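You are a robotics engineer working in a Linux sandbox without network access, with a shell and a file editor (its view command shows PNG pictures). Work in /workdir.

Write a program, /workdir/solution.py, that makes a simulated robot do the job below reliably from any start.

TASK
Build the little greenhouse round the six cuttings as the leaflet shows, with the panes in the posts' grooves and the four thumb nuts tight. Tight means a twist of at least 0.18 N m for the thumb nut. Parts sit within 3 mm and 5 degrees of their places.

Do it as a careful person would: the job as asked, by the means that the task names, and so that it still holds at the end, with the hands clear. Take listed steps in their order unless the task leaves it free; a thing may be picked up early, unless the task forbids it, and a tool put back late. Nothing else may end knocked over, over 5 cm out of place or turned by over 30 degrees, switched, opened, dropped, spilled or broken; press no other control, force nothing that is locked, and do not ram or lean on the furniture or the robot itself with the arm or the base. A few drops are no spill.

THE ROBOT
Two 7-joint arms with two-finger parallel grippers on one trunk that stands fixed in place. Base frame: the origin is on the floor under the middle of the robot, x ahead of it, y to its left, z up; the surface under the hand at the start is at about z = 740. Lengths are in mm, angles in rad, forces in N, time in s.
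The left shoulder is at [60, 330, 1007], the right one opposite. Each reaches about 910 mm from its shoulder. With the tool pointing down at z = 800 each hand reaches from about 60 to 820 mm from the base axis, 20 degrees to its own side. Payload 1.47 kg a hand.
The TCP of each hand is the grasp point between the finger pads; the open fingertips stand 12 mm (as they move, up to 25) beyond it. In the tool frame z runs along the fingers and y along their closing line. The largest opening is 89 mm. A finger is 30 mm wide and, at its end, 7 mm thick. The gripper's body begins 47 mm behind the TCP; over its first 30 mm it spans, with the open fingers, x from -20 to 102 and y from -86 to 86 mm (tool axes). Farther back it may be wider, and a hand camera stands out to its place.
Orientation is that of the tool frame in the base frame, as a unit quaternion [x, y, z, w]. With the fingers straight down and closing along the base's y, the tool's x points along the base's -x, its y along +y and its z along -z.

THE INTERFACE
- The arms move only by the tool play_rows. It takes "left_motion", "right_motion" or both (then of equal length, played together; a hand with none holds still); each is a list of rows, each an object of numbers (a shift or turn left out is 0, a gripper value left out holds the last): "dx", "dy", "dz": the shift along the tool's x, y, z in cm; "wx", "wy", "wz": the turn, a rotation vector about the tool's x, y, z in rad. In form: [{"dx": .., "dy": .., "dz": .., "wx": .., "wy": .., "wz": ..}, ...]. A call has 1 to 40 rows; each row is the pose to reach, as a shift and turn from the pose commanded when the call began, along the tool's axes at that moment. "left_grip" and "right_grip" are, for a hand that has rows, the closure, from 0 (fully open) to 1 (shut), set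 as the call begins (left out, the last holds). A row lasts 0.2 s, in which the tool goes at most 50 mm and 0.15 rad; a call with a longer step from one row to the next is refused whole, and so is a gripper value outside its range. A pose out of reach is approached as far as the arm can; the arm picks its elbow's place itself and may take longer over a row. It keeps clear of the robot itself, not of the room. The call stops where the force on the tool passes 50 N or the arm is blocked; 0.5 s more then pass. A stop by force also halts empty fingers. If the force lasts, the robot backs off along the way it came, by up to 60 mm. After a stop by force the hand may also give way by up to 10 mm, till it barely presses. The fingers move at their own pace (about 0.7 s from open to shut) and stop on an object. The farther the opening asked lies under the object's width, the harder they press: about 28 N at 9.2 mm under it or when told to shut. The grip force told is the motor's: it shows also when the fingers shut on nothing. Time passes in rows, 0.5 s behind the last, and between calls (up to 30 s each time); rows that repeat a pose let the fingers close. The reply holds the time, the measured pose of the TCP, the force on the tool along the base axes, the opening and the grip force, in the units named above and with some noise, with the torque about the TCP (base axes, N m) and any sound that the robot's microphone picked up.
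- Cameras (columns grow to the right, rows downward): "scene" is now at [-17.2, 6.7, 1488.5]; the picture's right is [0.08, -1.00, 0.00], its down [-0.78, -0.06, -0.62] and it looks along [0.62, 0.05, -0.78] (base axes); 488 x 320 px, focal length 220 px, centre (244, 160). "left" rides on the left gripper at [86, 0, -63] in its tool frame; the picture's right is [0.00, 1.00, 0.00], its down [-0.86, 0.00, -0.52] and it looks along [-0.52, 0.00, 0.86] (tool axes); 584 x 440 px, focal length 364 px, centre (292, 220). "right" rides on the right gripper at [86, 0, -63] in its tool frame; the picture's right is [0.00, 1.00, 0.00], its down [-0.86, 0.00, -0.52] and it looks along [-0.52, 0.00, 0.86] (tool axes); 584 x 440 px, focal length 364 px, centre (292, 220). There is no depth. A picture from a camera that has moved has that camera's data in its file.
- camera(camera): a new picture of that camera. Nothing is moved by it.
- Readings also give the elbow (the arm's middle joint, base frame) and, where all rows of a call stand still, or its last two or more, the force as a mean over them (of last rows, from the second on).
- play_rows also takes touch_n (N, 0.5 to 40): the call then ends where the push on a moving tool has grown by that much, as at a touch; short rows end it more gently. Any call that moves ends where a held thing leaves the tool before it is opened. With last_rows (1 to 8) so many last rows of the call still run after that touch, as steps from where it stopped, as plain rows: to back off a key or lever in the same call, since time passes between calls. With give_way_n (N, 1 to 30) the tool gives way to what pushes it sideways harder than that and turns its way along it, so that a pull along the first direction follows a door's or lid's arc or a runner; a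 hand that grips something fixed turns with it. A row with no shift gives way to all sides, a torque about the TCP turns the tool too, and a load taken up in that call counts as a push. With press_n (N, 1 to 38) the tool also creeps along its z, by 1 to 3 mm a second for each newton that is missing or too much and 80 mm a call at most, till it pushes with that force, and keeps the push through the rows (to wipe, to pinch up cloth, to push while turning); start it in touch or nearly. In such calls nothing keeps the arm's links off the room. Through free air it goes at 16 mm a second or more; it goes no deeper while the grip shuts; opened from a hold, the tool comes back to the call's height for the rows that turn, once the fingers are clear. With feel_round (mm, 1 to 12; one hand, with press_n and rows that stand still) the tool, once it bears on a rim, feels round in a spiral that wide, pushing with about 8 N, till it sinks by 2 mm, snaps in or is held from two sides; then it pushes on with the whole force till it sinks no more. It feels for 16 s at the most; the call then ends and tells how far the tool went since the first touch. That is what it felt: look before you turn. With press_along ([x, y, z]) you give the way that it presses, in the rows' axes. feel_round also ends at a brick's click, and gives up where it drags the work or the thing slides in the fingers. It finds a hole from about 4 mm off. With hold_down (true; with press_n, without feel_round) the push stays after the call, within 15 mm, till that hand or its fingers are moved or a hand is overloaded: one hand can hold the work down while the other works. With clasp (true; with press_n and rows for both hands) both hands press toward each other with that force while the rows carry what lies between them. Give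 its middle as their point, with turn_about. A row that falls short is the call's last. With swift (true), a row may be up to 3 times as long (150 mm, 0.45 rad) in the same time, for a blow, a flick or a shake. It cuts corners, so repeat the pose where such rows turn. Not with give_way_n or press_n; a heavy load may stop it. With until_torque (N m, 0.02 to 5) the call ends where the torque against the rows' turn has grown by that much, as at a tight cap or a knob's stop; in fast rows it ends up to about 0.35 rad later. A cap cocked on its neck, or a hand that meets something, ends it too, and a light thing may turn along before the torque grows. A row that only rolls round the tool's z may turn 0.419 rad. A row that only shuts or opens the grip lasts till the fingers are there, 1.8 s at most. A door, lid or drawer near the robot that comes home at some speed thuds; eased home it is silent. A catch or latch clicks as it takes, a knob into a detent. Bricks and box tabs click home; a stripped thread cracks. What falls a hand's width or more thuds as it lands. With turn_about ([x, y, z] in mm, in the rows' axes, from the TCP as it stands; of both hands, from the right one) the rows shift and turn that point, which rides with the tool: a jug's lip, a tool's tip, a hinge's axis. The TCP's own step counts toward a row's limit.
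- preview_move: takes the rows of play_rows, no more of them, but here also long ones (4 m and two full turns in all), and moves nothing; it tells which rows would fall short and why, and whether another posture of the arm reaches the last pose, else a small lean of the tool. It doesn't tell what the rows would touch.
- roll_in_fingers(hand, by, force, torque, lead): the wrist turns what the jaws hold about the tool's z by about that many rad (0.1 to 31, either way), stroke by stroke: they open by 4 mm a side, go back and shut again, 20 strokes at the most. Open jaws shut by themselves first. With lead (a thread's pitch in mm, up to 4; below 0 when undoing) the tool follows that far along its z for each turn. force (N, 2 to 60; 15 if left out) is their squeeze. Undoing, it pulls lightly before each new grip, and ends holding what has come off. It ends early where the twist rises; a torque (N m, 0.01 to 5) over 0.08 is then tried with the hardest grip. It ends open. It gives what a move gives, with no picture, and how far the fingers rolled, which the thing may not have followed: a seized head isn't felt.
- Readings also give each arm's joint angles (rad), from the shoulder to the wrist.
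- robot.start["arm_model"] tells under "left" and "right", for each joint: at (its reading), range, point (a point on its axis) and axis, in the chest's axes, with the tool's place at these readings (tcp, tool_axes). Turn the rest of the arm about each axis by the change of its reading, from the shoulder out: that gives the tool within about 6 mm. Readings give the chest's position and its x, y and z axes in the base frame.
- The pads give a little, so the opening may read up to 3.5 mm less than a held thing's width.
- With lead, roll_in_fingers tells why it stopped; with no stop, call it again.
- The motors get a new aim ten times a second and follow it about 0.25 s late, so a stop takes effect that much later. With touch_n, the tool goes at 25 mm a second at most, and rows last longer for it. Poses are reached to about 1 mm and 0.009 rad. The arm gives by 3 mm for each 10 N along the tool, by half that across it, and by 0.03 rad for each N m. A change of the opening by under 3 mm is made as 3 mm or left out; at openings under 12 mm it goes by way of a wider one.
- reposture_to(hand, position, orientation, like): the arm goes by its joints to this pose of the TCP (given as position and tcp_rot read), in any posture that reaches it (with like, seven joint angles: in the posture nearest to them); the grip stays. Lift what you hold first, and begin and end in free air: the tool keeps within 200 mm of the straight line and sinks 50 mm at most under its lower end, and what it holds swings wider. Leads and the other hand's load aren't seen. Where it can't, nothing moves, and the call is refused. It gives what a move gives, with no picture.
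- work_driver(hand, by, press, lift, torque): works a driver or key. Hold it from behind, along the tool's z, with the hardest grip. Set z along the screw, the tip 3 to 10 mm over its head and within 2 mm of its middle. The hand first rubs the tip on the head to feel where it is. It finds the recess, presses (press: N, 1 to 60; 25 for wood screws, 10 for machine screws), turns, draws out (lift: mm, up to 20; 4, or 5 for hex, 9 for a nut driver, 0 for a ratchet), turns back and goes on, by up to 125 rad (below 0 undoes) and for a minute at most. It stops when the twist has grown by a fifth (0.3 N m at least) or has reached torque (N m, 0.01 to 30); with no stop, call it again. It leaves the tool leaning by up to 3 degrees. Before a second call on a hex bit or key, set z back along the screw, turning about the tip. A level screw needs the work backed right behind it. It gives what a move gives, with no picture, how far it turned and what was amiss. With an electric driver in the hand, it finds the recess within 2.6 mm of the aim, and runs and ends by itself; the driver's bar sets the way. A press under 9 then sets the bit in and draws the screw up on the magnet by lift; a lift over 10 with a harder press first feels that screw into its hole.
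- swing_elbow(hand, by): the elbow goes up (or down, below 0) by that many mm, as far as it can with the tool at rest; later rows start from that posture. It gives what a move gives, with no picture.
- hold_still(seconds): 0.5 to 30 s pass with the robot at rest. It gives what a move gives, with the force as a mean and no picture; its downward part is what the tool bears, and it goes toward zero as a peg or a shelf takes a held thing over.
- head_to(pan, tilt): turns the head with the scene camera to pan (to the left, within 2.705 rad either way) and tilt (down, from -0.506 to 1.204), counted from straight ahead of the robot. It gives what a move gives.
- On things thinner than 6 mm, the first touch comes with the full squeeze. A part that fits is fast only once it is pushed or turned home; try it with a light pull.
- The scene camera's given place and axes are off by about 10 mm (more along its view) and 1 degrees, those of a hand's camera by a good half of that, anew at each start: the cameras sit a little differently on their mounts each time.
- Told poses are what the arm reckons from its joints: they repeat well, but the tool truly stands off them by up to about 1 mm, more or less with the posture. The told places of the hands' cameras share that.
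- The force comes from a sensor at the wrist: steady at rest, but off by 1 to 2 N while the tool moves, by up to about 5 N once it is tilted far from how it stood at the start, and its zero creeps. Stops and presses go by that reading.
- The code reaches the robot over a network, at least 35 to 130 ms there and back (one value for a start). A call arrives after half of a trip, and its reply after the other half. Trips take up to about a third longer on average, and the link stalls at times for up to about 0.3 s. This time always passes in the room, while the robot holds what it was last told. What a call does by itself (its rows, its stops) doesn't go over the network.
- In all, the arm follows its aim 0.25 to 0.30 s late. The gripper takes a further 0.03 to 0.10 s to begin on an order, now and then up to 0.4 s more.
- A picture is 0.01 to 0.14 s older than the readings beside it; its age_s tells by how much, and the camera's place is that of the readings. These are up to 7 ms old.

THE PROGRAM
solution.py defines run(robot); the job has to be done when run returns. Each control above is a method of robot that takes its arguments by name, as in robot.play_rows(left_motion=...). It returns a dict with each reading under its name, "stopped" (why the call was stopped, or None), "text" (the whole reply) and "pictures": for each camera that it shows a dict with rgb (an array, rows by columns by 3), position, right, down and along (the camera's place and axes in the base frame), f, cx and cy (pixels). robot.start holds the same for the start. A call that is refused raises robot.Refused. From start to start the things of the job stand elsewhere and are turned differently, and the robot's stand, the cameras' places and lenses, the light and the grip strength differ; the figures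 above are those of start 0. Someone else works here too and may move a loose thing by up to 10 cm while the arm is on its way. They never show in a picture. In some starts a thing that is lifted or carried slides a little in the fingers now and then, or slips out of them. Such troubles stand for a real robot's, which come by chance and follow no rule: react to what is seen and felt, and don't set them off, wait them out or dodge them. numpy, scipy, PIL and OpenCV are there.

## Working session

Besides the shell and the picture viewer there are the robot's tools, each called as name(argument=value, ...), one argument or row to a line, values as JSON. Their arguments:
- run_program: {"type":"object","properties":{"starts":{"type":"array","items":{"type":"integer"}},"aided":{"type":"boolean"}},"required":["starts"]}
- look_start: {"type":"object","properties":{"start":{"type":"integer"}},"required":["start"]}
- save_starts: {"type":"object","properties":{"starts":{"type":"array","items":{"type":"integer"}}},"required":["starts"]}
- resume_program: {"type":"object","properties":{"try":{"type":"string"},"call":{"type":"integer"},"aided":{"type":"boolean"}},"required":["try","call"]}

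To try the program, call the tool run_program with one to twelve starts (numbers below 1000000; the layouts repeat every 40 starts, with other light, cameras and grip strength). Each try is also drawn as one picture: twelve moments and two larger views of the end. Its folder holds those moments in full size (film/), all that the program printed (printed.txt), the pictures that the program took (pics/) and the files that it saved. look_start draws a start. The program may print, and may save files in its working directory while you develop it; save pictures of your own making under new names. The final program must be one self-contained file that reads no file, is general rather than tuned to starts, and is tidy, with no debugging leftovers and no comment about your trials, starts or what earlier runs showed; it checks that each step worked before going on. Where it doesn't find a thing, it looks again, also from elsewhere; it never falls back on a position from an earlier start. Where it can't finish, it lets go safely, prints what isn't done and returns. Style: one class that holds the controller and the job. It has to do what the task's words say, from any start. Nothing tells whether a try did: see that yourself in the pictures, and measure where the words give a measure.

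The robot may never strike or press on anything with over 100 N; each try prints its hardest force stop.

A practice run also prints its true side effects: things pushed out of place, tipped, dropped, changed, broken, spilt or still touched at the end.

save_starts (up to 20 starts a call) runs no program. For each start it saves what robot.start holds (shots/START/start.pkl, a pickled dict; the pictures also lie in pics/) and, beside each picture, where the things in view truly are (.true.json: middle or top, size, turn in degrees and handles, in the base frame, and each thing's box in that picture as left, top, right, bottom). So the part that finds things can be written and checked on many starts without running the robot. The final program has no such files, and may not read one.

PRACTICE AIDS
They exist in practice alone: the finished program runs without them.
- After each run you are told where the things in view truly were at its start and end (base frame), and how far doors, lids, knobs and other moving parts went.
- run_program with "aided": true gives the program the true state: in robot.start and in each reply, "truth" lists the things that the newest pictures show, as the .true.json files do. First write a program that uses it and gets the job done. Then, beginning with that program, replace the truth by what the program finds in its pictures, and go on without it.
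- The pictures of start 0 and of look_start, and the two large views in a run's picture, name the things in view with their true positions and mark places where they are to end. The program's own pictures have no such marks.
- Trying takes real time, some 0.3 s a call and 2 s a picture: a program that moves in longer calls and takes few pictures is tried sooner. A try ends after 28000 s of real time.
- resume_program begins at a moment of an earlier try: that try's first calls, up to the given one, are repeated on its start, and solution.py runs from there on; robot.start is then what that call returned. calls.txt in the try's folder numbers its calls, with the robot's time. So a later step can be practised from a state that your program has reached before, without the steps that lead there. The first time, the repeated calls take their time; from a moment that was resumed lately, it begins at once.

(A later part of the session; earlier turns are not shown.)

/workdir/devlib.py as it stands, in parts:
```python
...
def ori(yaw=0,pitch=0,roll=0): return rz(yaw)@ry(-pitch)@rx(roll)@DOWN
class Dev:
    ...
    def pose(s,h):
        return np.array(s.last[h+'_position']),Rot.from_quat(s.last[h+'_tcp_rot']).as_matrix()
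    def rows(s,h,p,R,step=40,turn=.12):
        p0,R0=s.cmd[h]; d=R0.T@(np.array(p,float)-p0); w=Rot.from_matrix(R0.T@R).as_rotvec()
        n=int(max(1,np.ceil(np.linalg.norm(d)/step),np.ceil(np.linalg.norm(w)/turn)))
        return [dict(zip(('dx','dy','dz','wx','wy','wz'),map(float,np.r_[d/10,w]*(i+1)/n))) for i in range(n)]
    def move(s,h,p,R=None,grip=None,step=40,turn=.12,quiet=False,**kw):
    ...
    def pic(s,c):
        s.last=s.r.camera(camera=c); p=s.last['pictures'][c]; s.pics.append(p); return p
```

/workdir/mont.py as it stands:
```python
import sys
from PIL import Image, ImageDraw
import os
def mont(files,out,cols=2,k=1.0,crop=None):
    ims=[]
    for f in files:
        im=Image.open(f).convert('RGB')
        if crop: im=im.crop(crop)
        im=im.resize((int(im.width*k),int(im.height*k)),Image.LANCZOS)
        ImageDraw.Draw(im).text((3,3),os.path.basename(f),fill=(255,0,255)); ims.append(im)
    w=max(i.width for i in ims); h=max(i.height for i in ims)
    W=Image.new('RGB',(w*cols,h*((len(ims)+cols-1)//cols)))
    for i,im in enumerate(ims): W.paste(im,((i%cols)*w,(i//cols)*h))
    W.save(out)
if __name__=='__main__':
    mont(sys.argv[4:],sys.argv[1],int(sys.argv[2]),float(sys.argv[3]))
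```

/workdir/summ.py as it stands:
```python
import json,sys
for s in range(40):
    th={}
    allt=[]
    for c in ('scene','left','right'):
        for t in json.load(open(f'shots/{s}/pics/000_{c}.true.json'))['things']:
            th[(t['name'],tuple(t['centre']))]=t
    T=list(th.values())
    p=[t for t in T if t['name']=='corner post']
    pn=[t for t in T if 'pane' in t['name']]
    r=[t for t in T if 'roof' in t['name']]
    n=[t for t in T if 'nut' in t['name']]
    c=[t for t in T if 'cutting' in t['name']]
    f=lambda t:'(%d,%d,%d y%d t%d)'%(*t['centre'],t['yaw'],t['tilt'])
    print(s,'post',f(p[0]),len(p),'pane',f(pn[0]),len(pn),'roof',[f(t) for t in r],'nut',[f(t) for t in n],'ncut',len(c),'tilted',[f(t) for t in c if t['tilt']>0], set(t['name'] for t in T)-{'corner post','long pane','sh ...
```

View /workdir/v/a.png

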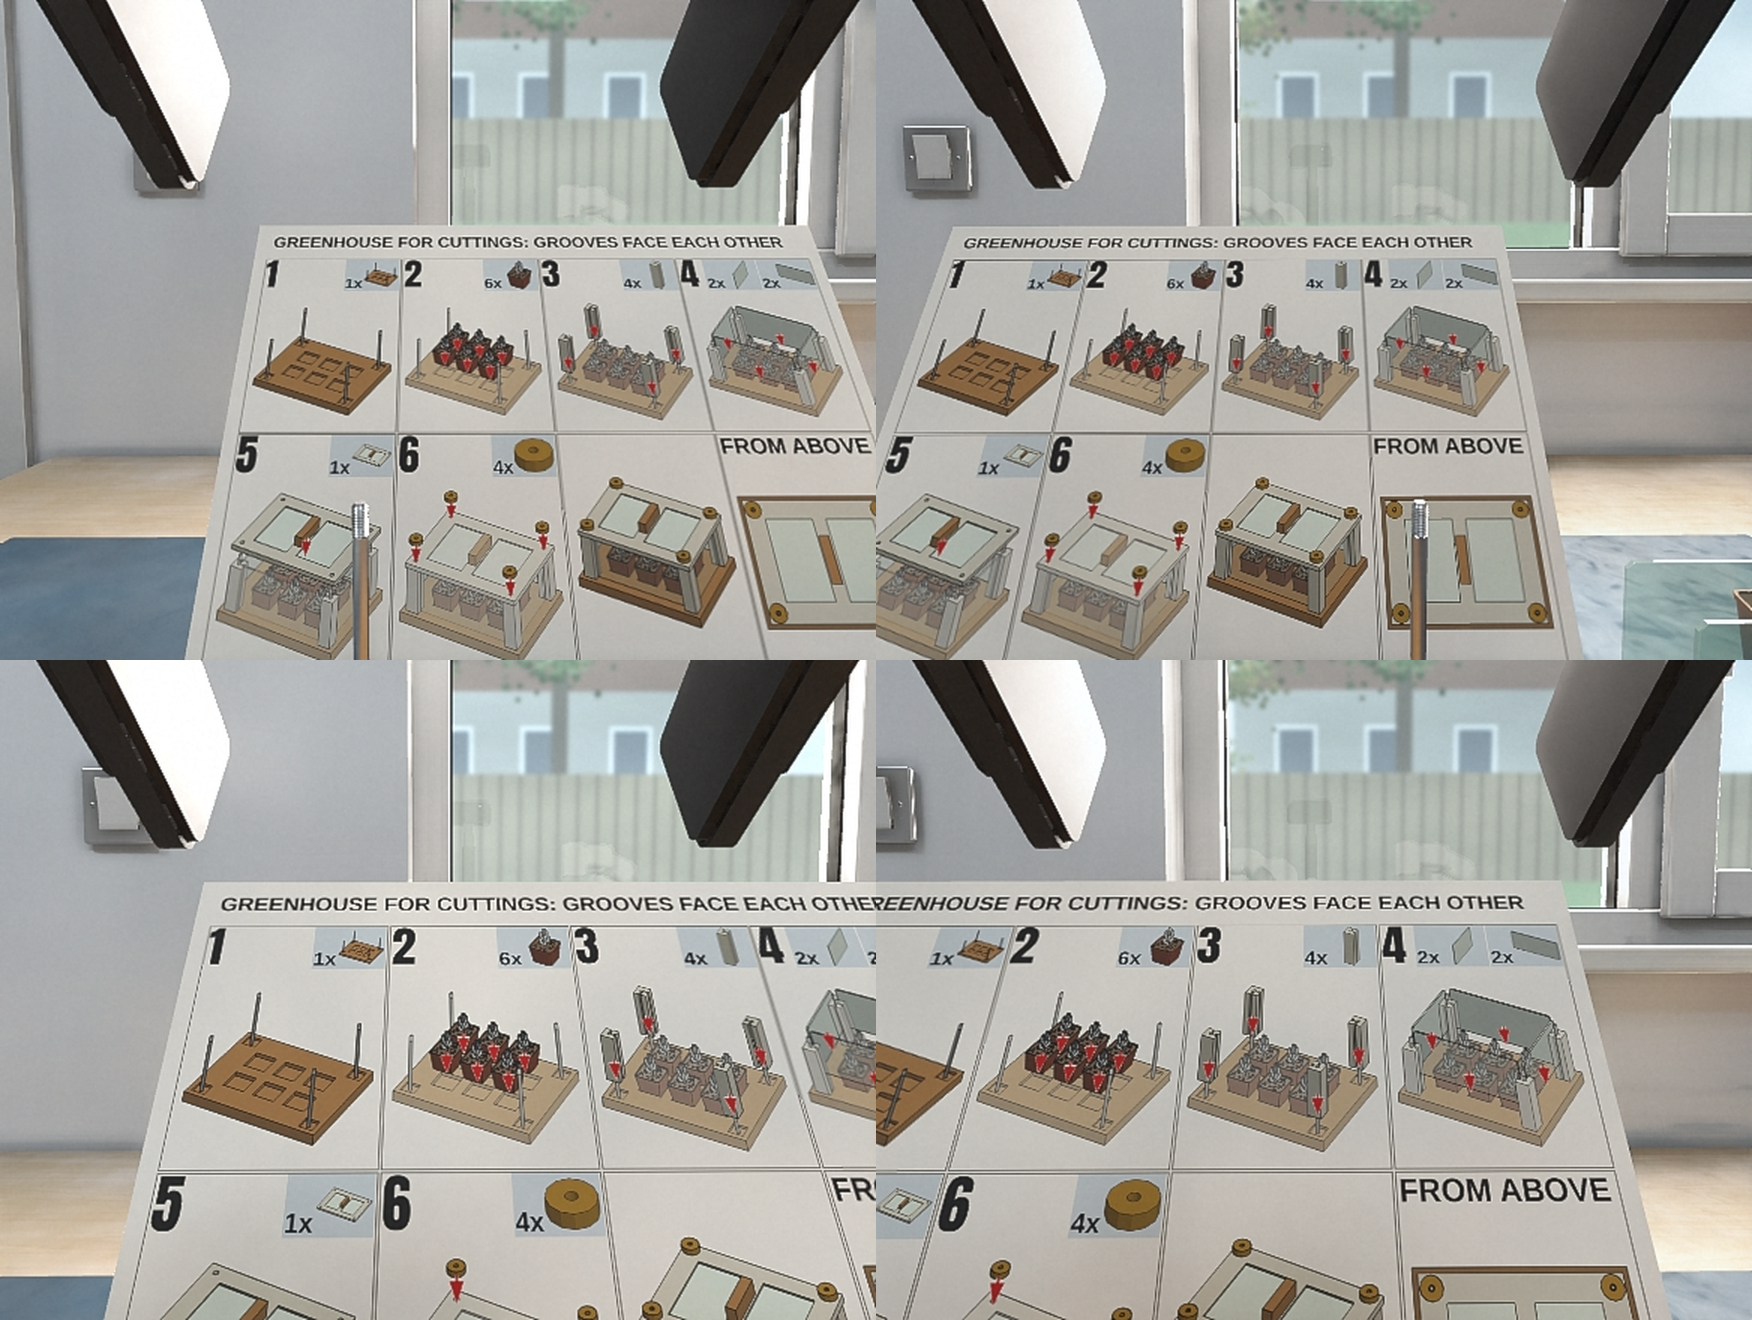

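View /workdir/v/b.png

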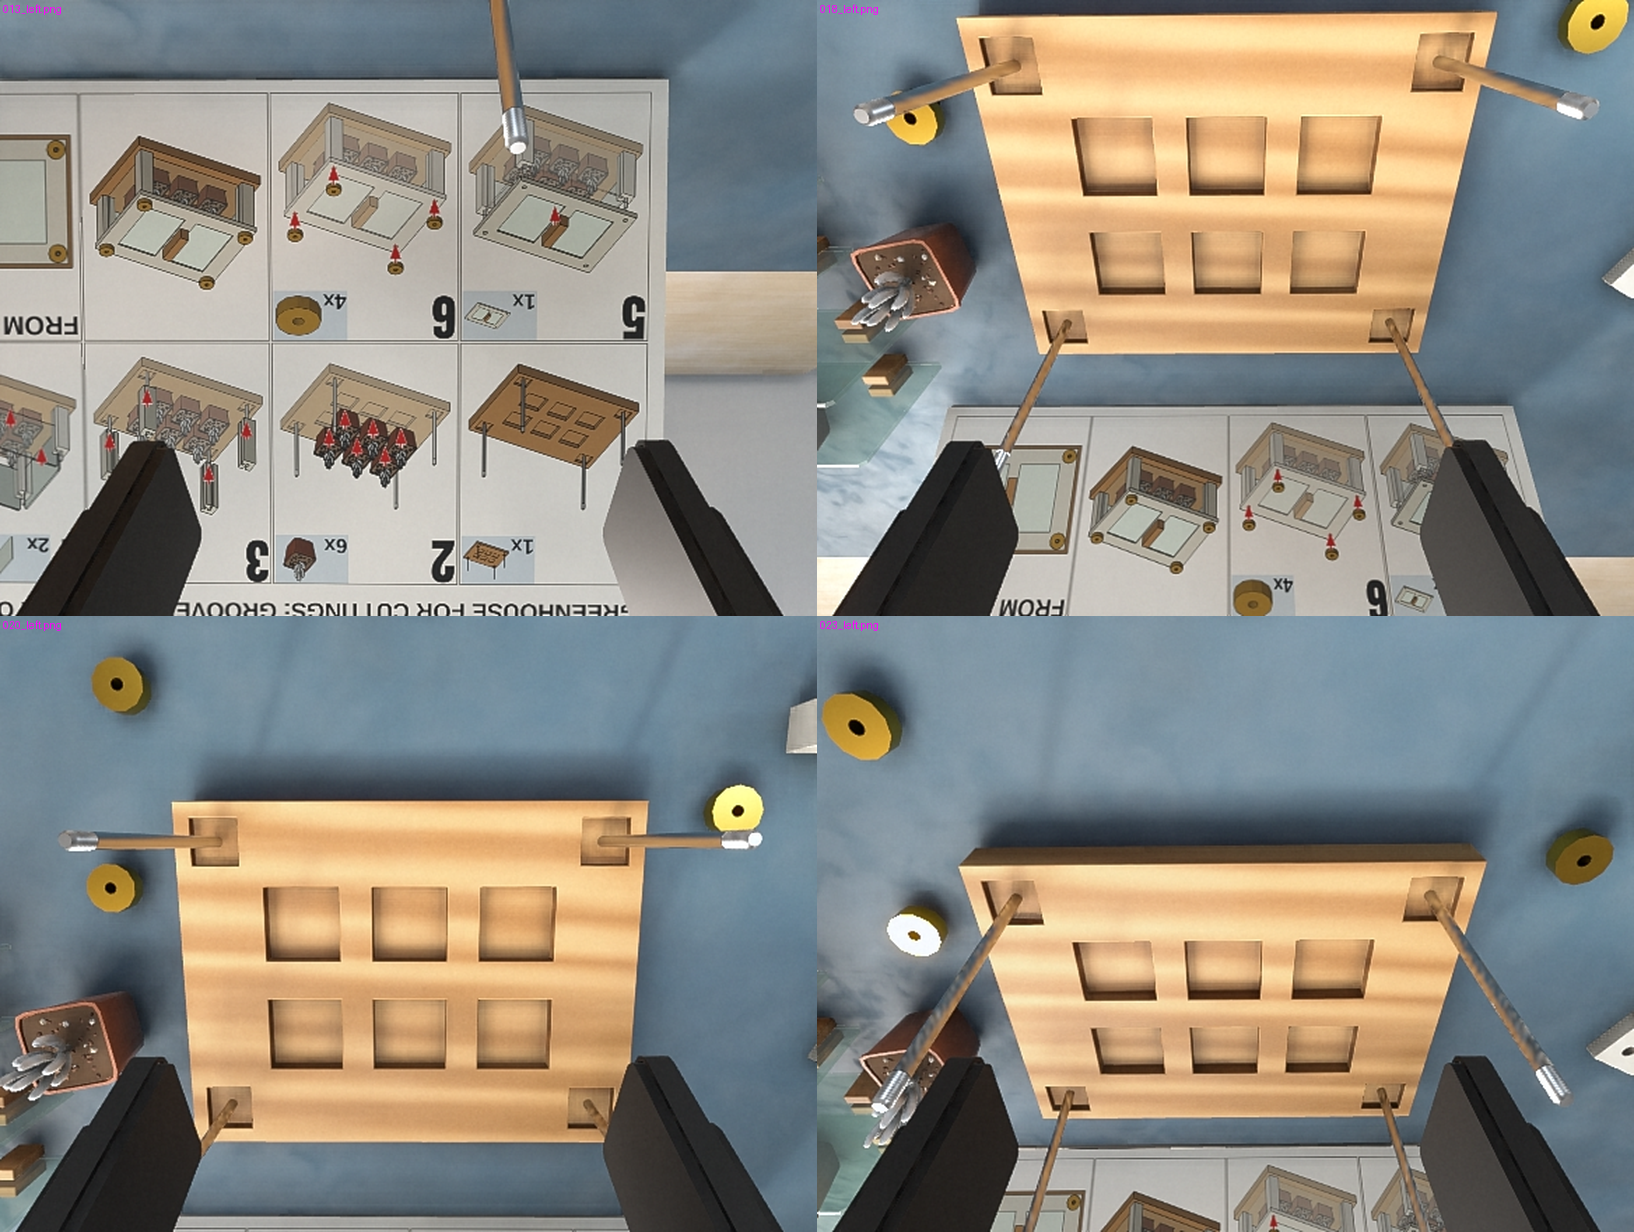

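View /workdir/v/c.png

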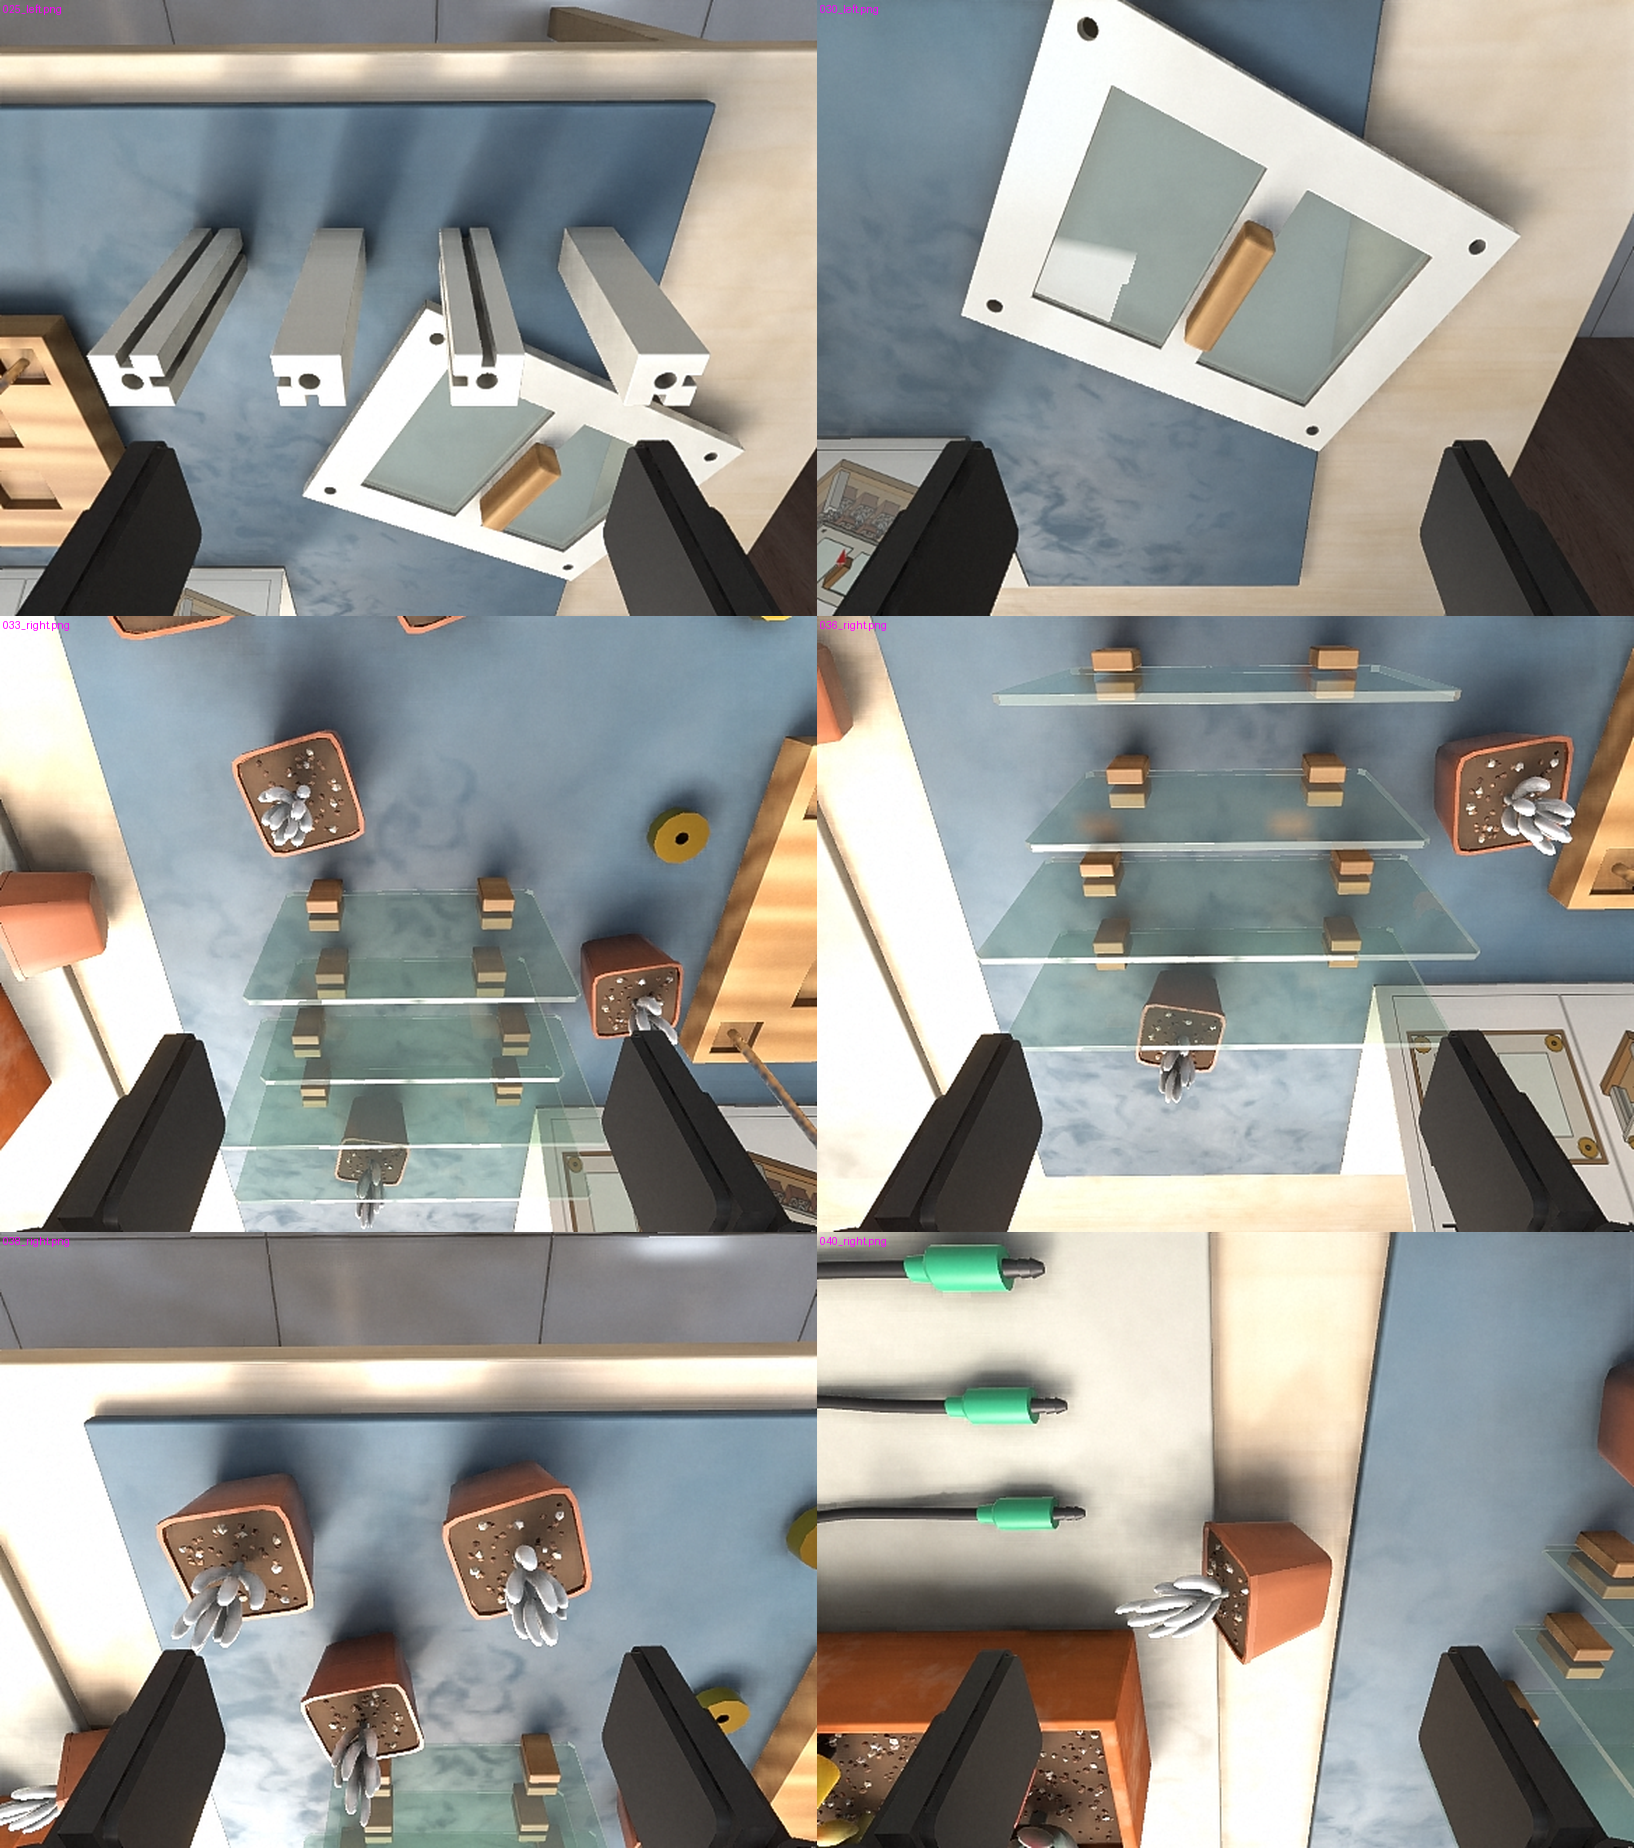

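```bash
cd /workdir
cat > solution.py <<'E'
import sys, os
sys.path.insert(0,'/workdir')
from devlib import *
def run(robot):
    d=Dev(robot)
    d.move('right',[420,-250,1000],ori())
    d.move('left',[450,200,900],ori())
    d.move('left',[470,140,830],ori())
    for g in (0,.25,.5,.7,.85,1):
        d.move('left',[470,140,830],grip=g); d.pic('left')
        d.move('left',[470,140,785])
        r=d.move('left',[470,140,750],step=2,touch_n=3)
        r=robot.hold_still(seconds=.5); d.last=r; print('   ',g,r['left_position'],r['left_wrist_force'],r['left_grip_width'])
        d.cmd['left']=(d.pose('left')[0],ori())
        d.move('left',[470,140,830])
    # push the base sideways
    d.move('left',[490,65,830]); d.move('left',[490,65,780]); d.pic('left')
    r=d.move('left',[520,65,780],step=1.5,touch_n=20); print(r['text'])
    r=robot.hold_still(seconds=.5); d.last=r; print(r['left_position'],r['left_wrist_force'])
    d.cmd['left']=(d.pose('left')[0],ori())
    d.move('left',[490,65,780]); d.pic('left')
    d.move('left',[450,200,1000],grip=0)
    # side views of the left gripper
    d.move('right',[420,-200,1060],ori(90,45))
    d.move('right',[420,-100,1080],ori(90,70)); d.pic('right')
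    d.move('left',[450,200,1000],ori(90)); d.pic('right')
    d.move('left',[450,200,1000],ori(90),grip=.45); d.pic('right')
    d.move('left',[450,200,1000],ori(90),grip=1); d.pic('right')
    d.move('right',[450,20,1070],ori(90,70)); d.pic('right')
    d.move('left',[450,200,1000],ori(90),grip=.48); d.pic('right')
    d.move('left',[450,200,1000],ori(0),grip=.48); d.pic('right')
    r=robot.preview_move(left_motion=d.rows('left',[800,200,900],ori(0),step=500,turn=5)); print(r)
    r=robot.preview_move(left_motion=d.rows('left',[500,200,900],ori(0),step=500,turn=5)); print(r)
    r=robot.preview_move(left_motion=d.rows('left',[500,200,900],ori(-100),step=500,turn=5)); print(r)
    r=robot.preview_move(left_motion=d.rows('left',[500,200,900],ori(170),step=500,turn=5)); print(r)
E
```

```text
(no output)
```

run_program(
  starts=[0],
)

```text
start 0: the program ran to its end; ended at 74 s after 66 calls; force stops 0; side effects: none; picture: runs/005_start0/film.png
truly, at the start (base frame, mm): cocoon cutting middle [448.0, -222.0, 791.0], turned -71.0 degrees; cocoon cutting middle [605.0, -443.0, 773.0], turned -92.0 degrees; cocoon cutting middle [647.0, -115.0, 791.0], turned -80.0 degrees; cocoon cutting middle [451.0, -321.0, 791.0], turned -171.0 degrees; cocoon cutting middle [535.0, -281.0, 791.0], turned 105.0 degrees; cocoon cutting middle [782.0, -262.0, 791.0], turned -102.0 degrees; corner post middle [480.0, 470.0, 799.0], turned 0.0 degrees; corner post middle [480.0, 408.0, 799.0], turned -180.0 degrees; corner post middle [480.0, 346.0, 799.0], turned -90.0 degrees; corner post middle [480.0, 284.0, 799.0], turned 90.0 degrees; long pane middle [735.0, -235.0, 796.0], turned -90.0 degrees; long pane middle [690.0, -235.0, 796.0],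 turned -90.0 degrees; short pane middle [645.0, -235.0, 796.0], turned -90.0 degrees; short pane middle [600.0, -235.0, 796.0], turned -90.0 degrees; greenhouse roof middle [645.0, 451.0, 765.0], turned -118.0 degrees; thumb nut middle [402.0, 78.0, 751.0], turned 154.0 degrees
truly, at the end (base frame, mm): cocoon cutting middle [448.0, -222.0, 791.0], turned -71.0 degrees; cocoon cutting middle [605.0, -443.0, 773.0], turned -92.0 degrees; cocoon cutting middle [647.0, -115.0, 791.0], turned -80.0 degrees; cocoon cutting middle [451.0, -321.0, 791.0], turned -171.0 degrees; cocoon cutting middle [535.0, -281.0, 791.0], turned 105.0 degrees; cocoon cutting middle [782.0, -262.0, 791.0], turned -102.0 degrees; corner post middle [480.0, 470.0, 799.0], turned 0.0 degrees; corner post middle [480.0, 408.0, 799.0], turned -180.0 degrees; corner post middle [480.0, 346.0, 799.0], turned -90.0 degrees; corner post middle [480.0, 284.0, 799.0], turned 90.0 degrees; long pane middle [735.0, -235.0, 796.0], turned -90.0 degrees; long pane middle [690.0, -235.0, 796.0], turned -90.0 degrees; short pane middle [645.0, -235.0, 796.0], turned -90.0 degrees; short pane middle [600.0, -235.0, 796.0], turned -90.0 degrees; greenhouse roof middle [645.0, 451.0, 765.0], turned -118.0 degrees; thumb nut middle [402.0, 78.0, 751.0], turned 154.0 degrees
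.3, -0.7, 0.1] T [0.05, -0.02, 0.02] w 88.7 0.1 stop None t 60.6 q [2.091, -2.023, -0.695, 2.32, -1.201, 1.881, -3.061]
right to [ 420 -100 1080] at [ 419.2 -207.9 1048.2] rot err 0.682 F [-0.2, -0.8, 0.2] T [0.06, 0.0, 0.03] w 88.7 0.1 stop None t 61.5 q [2.094, -2.023, -0.698, 2.321, -1.201, 1.871, -3.056]
left to [ 450  200 1000] at [ 453.6  201.6 1001.4] rot err 0.004 F [0.5, 0.2, 0.2] T [-0.04, 0.07, -0.01] w 88.7 0.0 stop None t 65.0 q [0.304, -0.206, 0.01, 2.161, 0.003, 1.187, -1.255]
left to [ 450  200 1000] at [ 453.5  201.2 1001.4] rot err 0.003 F [0.4, 0.3, 0.2] T [-0.05, 0.06, 0.0] w 48.8 0.0 stop None t 66.3 q [0.305, -0.206, 0.01, 2.161, 0.003, 1.187, -1.255]
left to [ 450  200 1000] at [ 453.5  201.2 1001.4] rot err 0.003 F [0.6, 0.2, 0.1] T [-0.03, 0.09, 0.0] w 0.0 19.7 stop None t 67.7 q [0.305, -0.206, 0.01, 2.161, 0.003, 1.187, -1.255]
right to [ 450   20 1070] at [ 419.7 -197.3 1050.1] rot err 0.662 F [-0.3, -1.0, 0.0] T [0.09, -0.03, 0.02] w 88.7 0.0 stop None t 68.6 q [2.108, -2.025, -0.707, 2.325, -1.211, 1.845, -3.054]
left to [ 450  200 1000] at [ 453.5  201.1 1001.4] rot err 0.003 F [0.3, 0.2, 0.2] T [-0.05, 0.05, -0.01] w 46.1 0.0 stop None t 69.9 q [0.305, -0.206, 0.01, 2.161, 0.003, 1.187, -1.255]
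left to [ 450  200 1000] at [ 453.4  201.1 1001.3] rot err 0.005 F [0.2, 0.4, 0.0] T [-0.07, 0.03, 0.0] w 46.1 0.0 stop None t 73.4 q [0.445, -0.208, -0.119, 2.161, -0.024, 1.189, -2.806]
{'stopped': None, 'text': 'left hand would fall short: row 1 (row 1: the arm is stretched; short by 51.0 mm and 0.0 rad; no clear posture reaches the last pose from here; it does with the tool turned by [0.0, -0.524, 0.0] rad about the base axes)', 'left hand would fall short': 'row 1 (row 1: the arm is stretched; short by 51.0 mm and 0.0 rad; no clear posture reaches the last pose from here; it does with the tool turned by [0.0, -0.524, 0.0] rad about the base axes)', 'pictures': {}}
{'stopped': None, 'text': 'every row is in reach', 'every row is in reach': '', 'pictures': {}}
{'stopped': None, 'text': 'left hand would fall short: row 1 (row 1: joint 7 at its end (1 is at the shoulder); short by 36.0 mm and 0.593 rad; another posture of the arm reaches the last pose)', 'left hand would fall short': 'row 1 (row 1: joint 7 at its end (1 is at the shoulder); short by 36.0 mm and 0.593 rad; another posture of the arm reaches the last pose)', 'pictures': {}}
{'stopped': None, 'text': 'every row is in reach', 'every row is in reach': '', 'pictures': {}}
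```

```bash
cd /workdir; cut -c1-150 runs/005_start0/printed.txt | grep -v -E "^(right|left)_|chest|head" | grep -E "750|^   |780|stop [^N]|right to|touch" | head -40; ls runs/005_start0/pics/*.png; P=runs/005_start0/pics; python3 mont.py v/b.png 3 1.0 $(ls $P/*_left.png | sed -n '2p;4p;5p;7p;8p;9p')
```

```text
right to [ 420 -250 1000] at [ 420.  -250.3 1000.5] rot err 0.000 F [-0.3, -0.5, 0.1] T [0.06, -0.04, 0.01] w 88.7 0.1 stop None t 1.6 q [1.332, -0.64
left to [470 140 750] at [470.2 139.6 761.3] rot err 0.000 F [0.0, 0.1, 0.2] T [-0.02, 0.02, 0.0] w 88.7 0.1 stop stopped in row 15 (left hand): the f
    0 [470.3, 139.8, 761.3] [0.0, 0.2, 0.1] 88.7
left to [470 140 750] at [469.9 140.4 768.7] rot err 0.002 F [0.5, 0.0, 0.1] T [-0.02, 0.06, 0.0] w 66.8 0.0 stop stopped in row 10 (left hand): the f
    0.25 [469.8, 140.3, 768.7] [0.3, 0.0, 0.0] 66.8
left to [470 140 750] at [469.9 139.3 772.6] rot err 0.002 F [0.3, 0.1, 0.8] T [-0.01, 0.07, -0.01] w 44.9 0.6 stop stopped in row 8 (left hand): the 
    0.5 [469.9, 139.3, 772.6] [0.5, 0.1, 0.6] 44.9
left to [470 140 750] at [470.  140.2 773.9] rot err 0.003 F [0.2, 0.2, 0.8] T [-0.01, 0.05, -0.01] w 26.9 0.5 stop stopped in row 8 (left hand): the 
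    0.7 [470.1, 140.2, 774.0] [0.1, 0.3, 0.4] 26.9
left to [470 140 750] at [469.7 140.3 774.2] rot err 0.000 F [0.1, 0.2, 0.5] T [-0.03, 0.04, 0.0] w 12.8 0.0 stop stopped in row 8 (left hand): the fo
    0.85 [469.7, 140.3, 774.3] [0.2, 0.2, 0.5] 12.8
left to [470 140 750] at [470.1 140.1 773.4] rot err 0.000 F [0.3, 0.1, 0.6] T [-0.01, 0.05, 0.0] w 0.0 21.9 stop stopped in row 8 (left hand): the fo
    1 [470.1, 140.1, 773.4] [0.3, 0.0, 0.4] 0.0
left to [490  65 780] at [490.3  64.8 779.6] rot err 0.002 F [0.4, -0.1, 0.0] T [0.01, 0.05, 0.0] w 0.0 22.4 stop None t 48.5 q [0.578, 0.405, -0.026,
left to [520  65 780] at [516.9  63.7 778.7] rot err 0.005 F [-5.1, -0.2, 0.9] T [-0.01, 0.06, 0.0] w 0.0 21.9 stop None t 53.3 q [0.579, 0.469, -0.05
left to [490  65 780] at [493.1  66.4 780.9] rot err 0.002 F [0.1, 0.2, 0.2] T [-0.04, 0.02, -0.01] w 0.0 22.4 stop None t 55.3 q [0.595, 0.405, -0.04
right to [ 420 -200 1060] at [ 419.2 -210.5 1047. ] rot err 0.402 F [-0.3, -0.7, 0.1] T [0.05, -0.02, 0.02] w 88.7 0.1 stop None t 60.6 q [2.091, -2.0
right to [ 420 -100 1080] at [ 419.2 -207.9 1048.2] rot err 0.682 F [-0.2, -0.8, 0.2] T [0.06, 0.0, 0.03] w 88.7 0.1 stop None t 61.5 q [2.094, -2.023
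right to [ 450   20 1070] at [ 419.7 -197.3 1050.1] rot err 0.662 F [-0.3, -1.0, 0.0] T [0.09, -0.03, 0.02] w 88.7 0.0 stop None t 68.6 q [2.108, -2.0
runs/005_start0/pics/000_left.png
runs/005_start0/pics/000_right.png
runs/005_start0/pics/000_scene.png
runs/005_start0/pics/006_left.png
runs/005_start0/pics/013_left.png
runs/005_start0/pics/020_left.png
runs/005_start0/pics/027_left.png
runs/005_start0/pics/034_left.png
runs/005_start0/pics/041_left.png
runs/005_start0/pics/049_left.png
runs/005_start0/pics/054_left.png
runs/005_start0/pics/059_right.png
runs/005_start0/pics/061_right.png
runs/005_start0/pics/064_right.png
runs/005_start0/pics/066_right.png
runs/005_start0/pics/068_right.png
runs/005_start0/pics/070_right.png
runs/005_start0/pics/073_right.png
```

View /workdir/v/b.png

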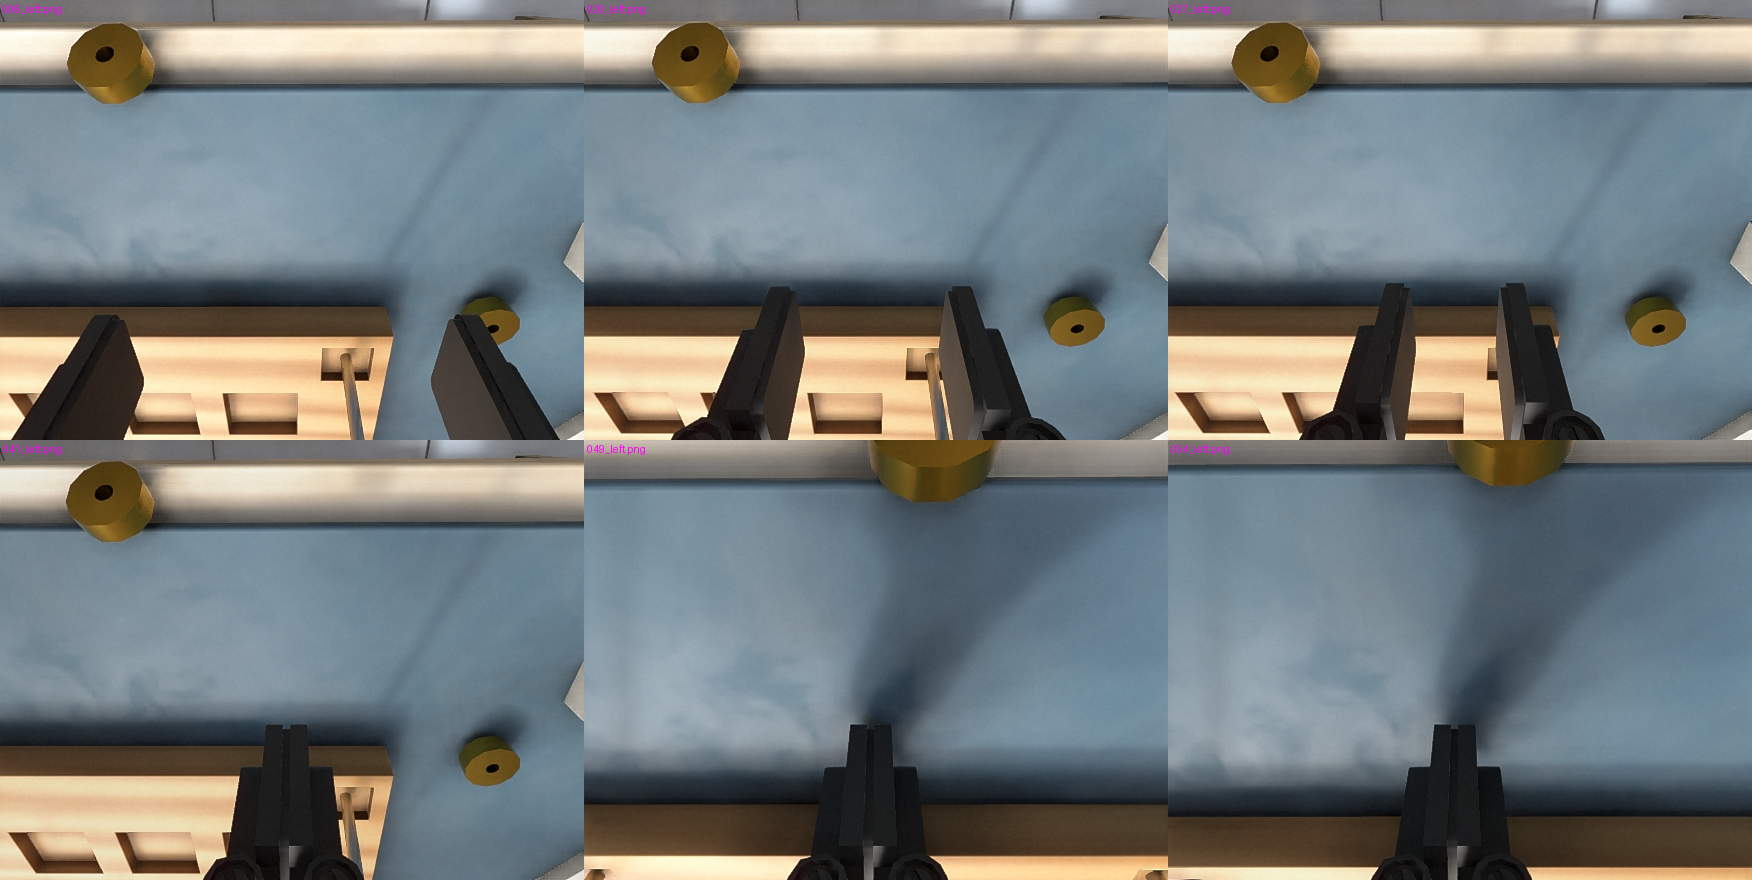

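```bash
cd /workdir
P=runs/005_start0/pics; python3 - <<'E'
from PIL import Image
P='/workdir/runs/005_start0/pics/'
W=Image.new('RGB',(1700,1100))
W.paste(Image.open(P+'061_right.png'),(0,0)); W.paste(Image.open(P+'073_right.png'),(584,0))
import numpy as np
def g(f,box,k):
    a=np.array(Image.open(f).crop(box)).astype(float); a=255*(a/255)**.5
    im=Image.fromarray(a.astype('uint8')); return im.resize((im.width*k,im.height*k),Image.BICUBIC)
W.paste(g(P+'006_left.png',(0,300,170,440),4),(0,450))
W.paste(g(P+'020_left.png',(70,270,240,440),4),(700,440))
W.paste(Image.open('/workdir/runs/005_start0/film/'+sorted(__import__('os').listdir('/workdir/runs/005_start0/film'))[-3]).resize((520,390)),(1175,0))
W.save('/workdir/v/a.png')
E
ls runs/005_start0/film; python3 -c "
from PIL import Image; import glob
for f in sorted(glob.glob('/workdir/runs/005_start0/film/*'))[-2:]: print(Image.open(f).size)"
```

```text
00_0s.png
01_7s.png
02_12s.png
03_18s.png
04_25s.png
05_31s.png
06_44s.png
07_53s.png
08_61s.png
09_66s.png
10_73s.png
11_74s.png
(640, 400)
(640, 400)
```

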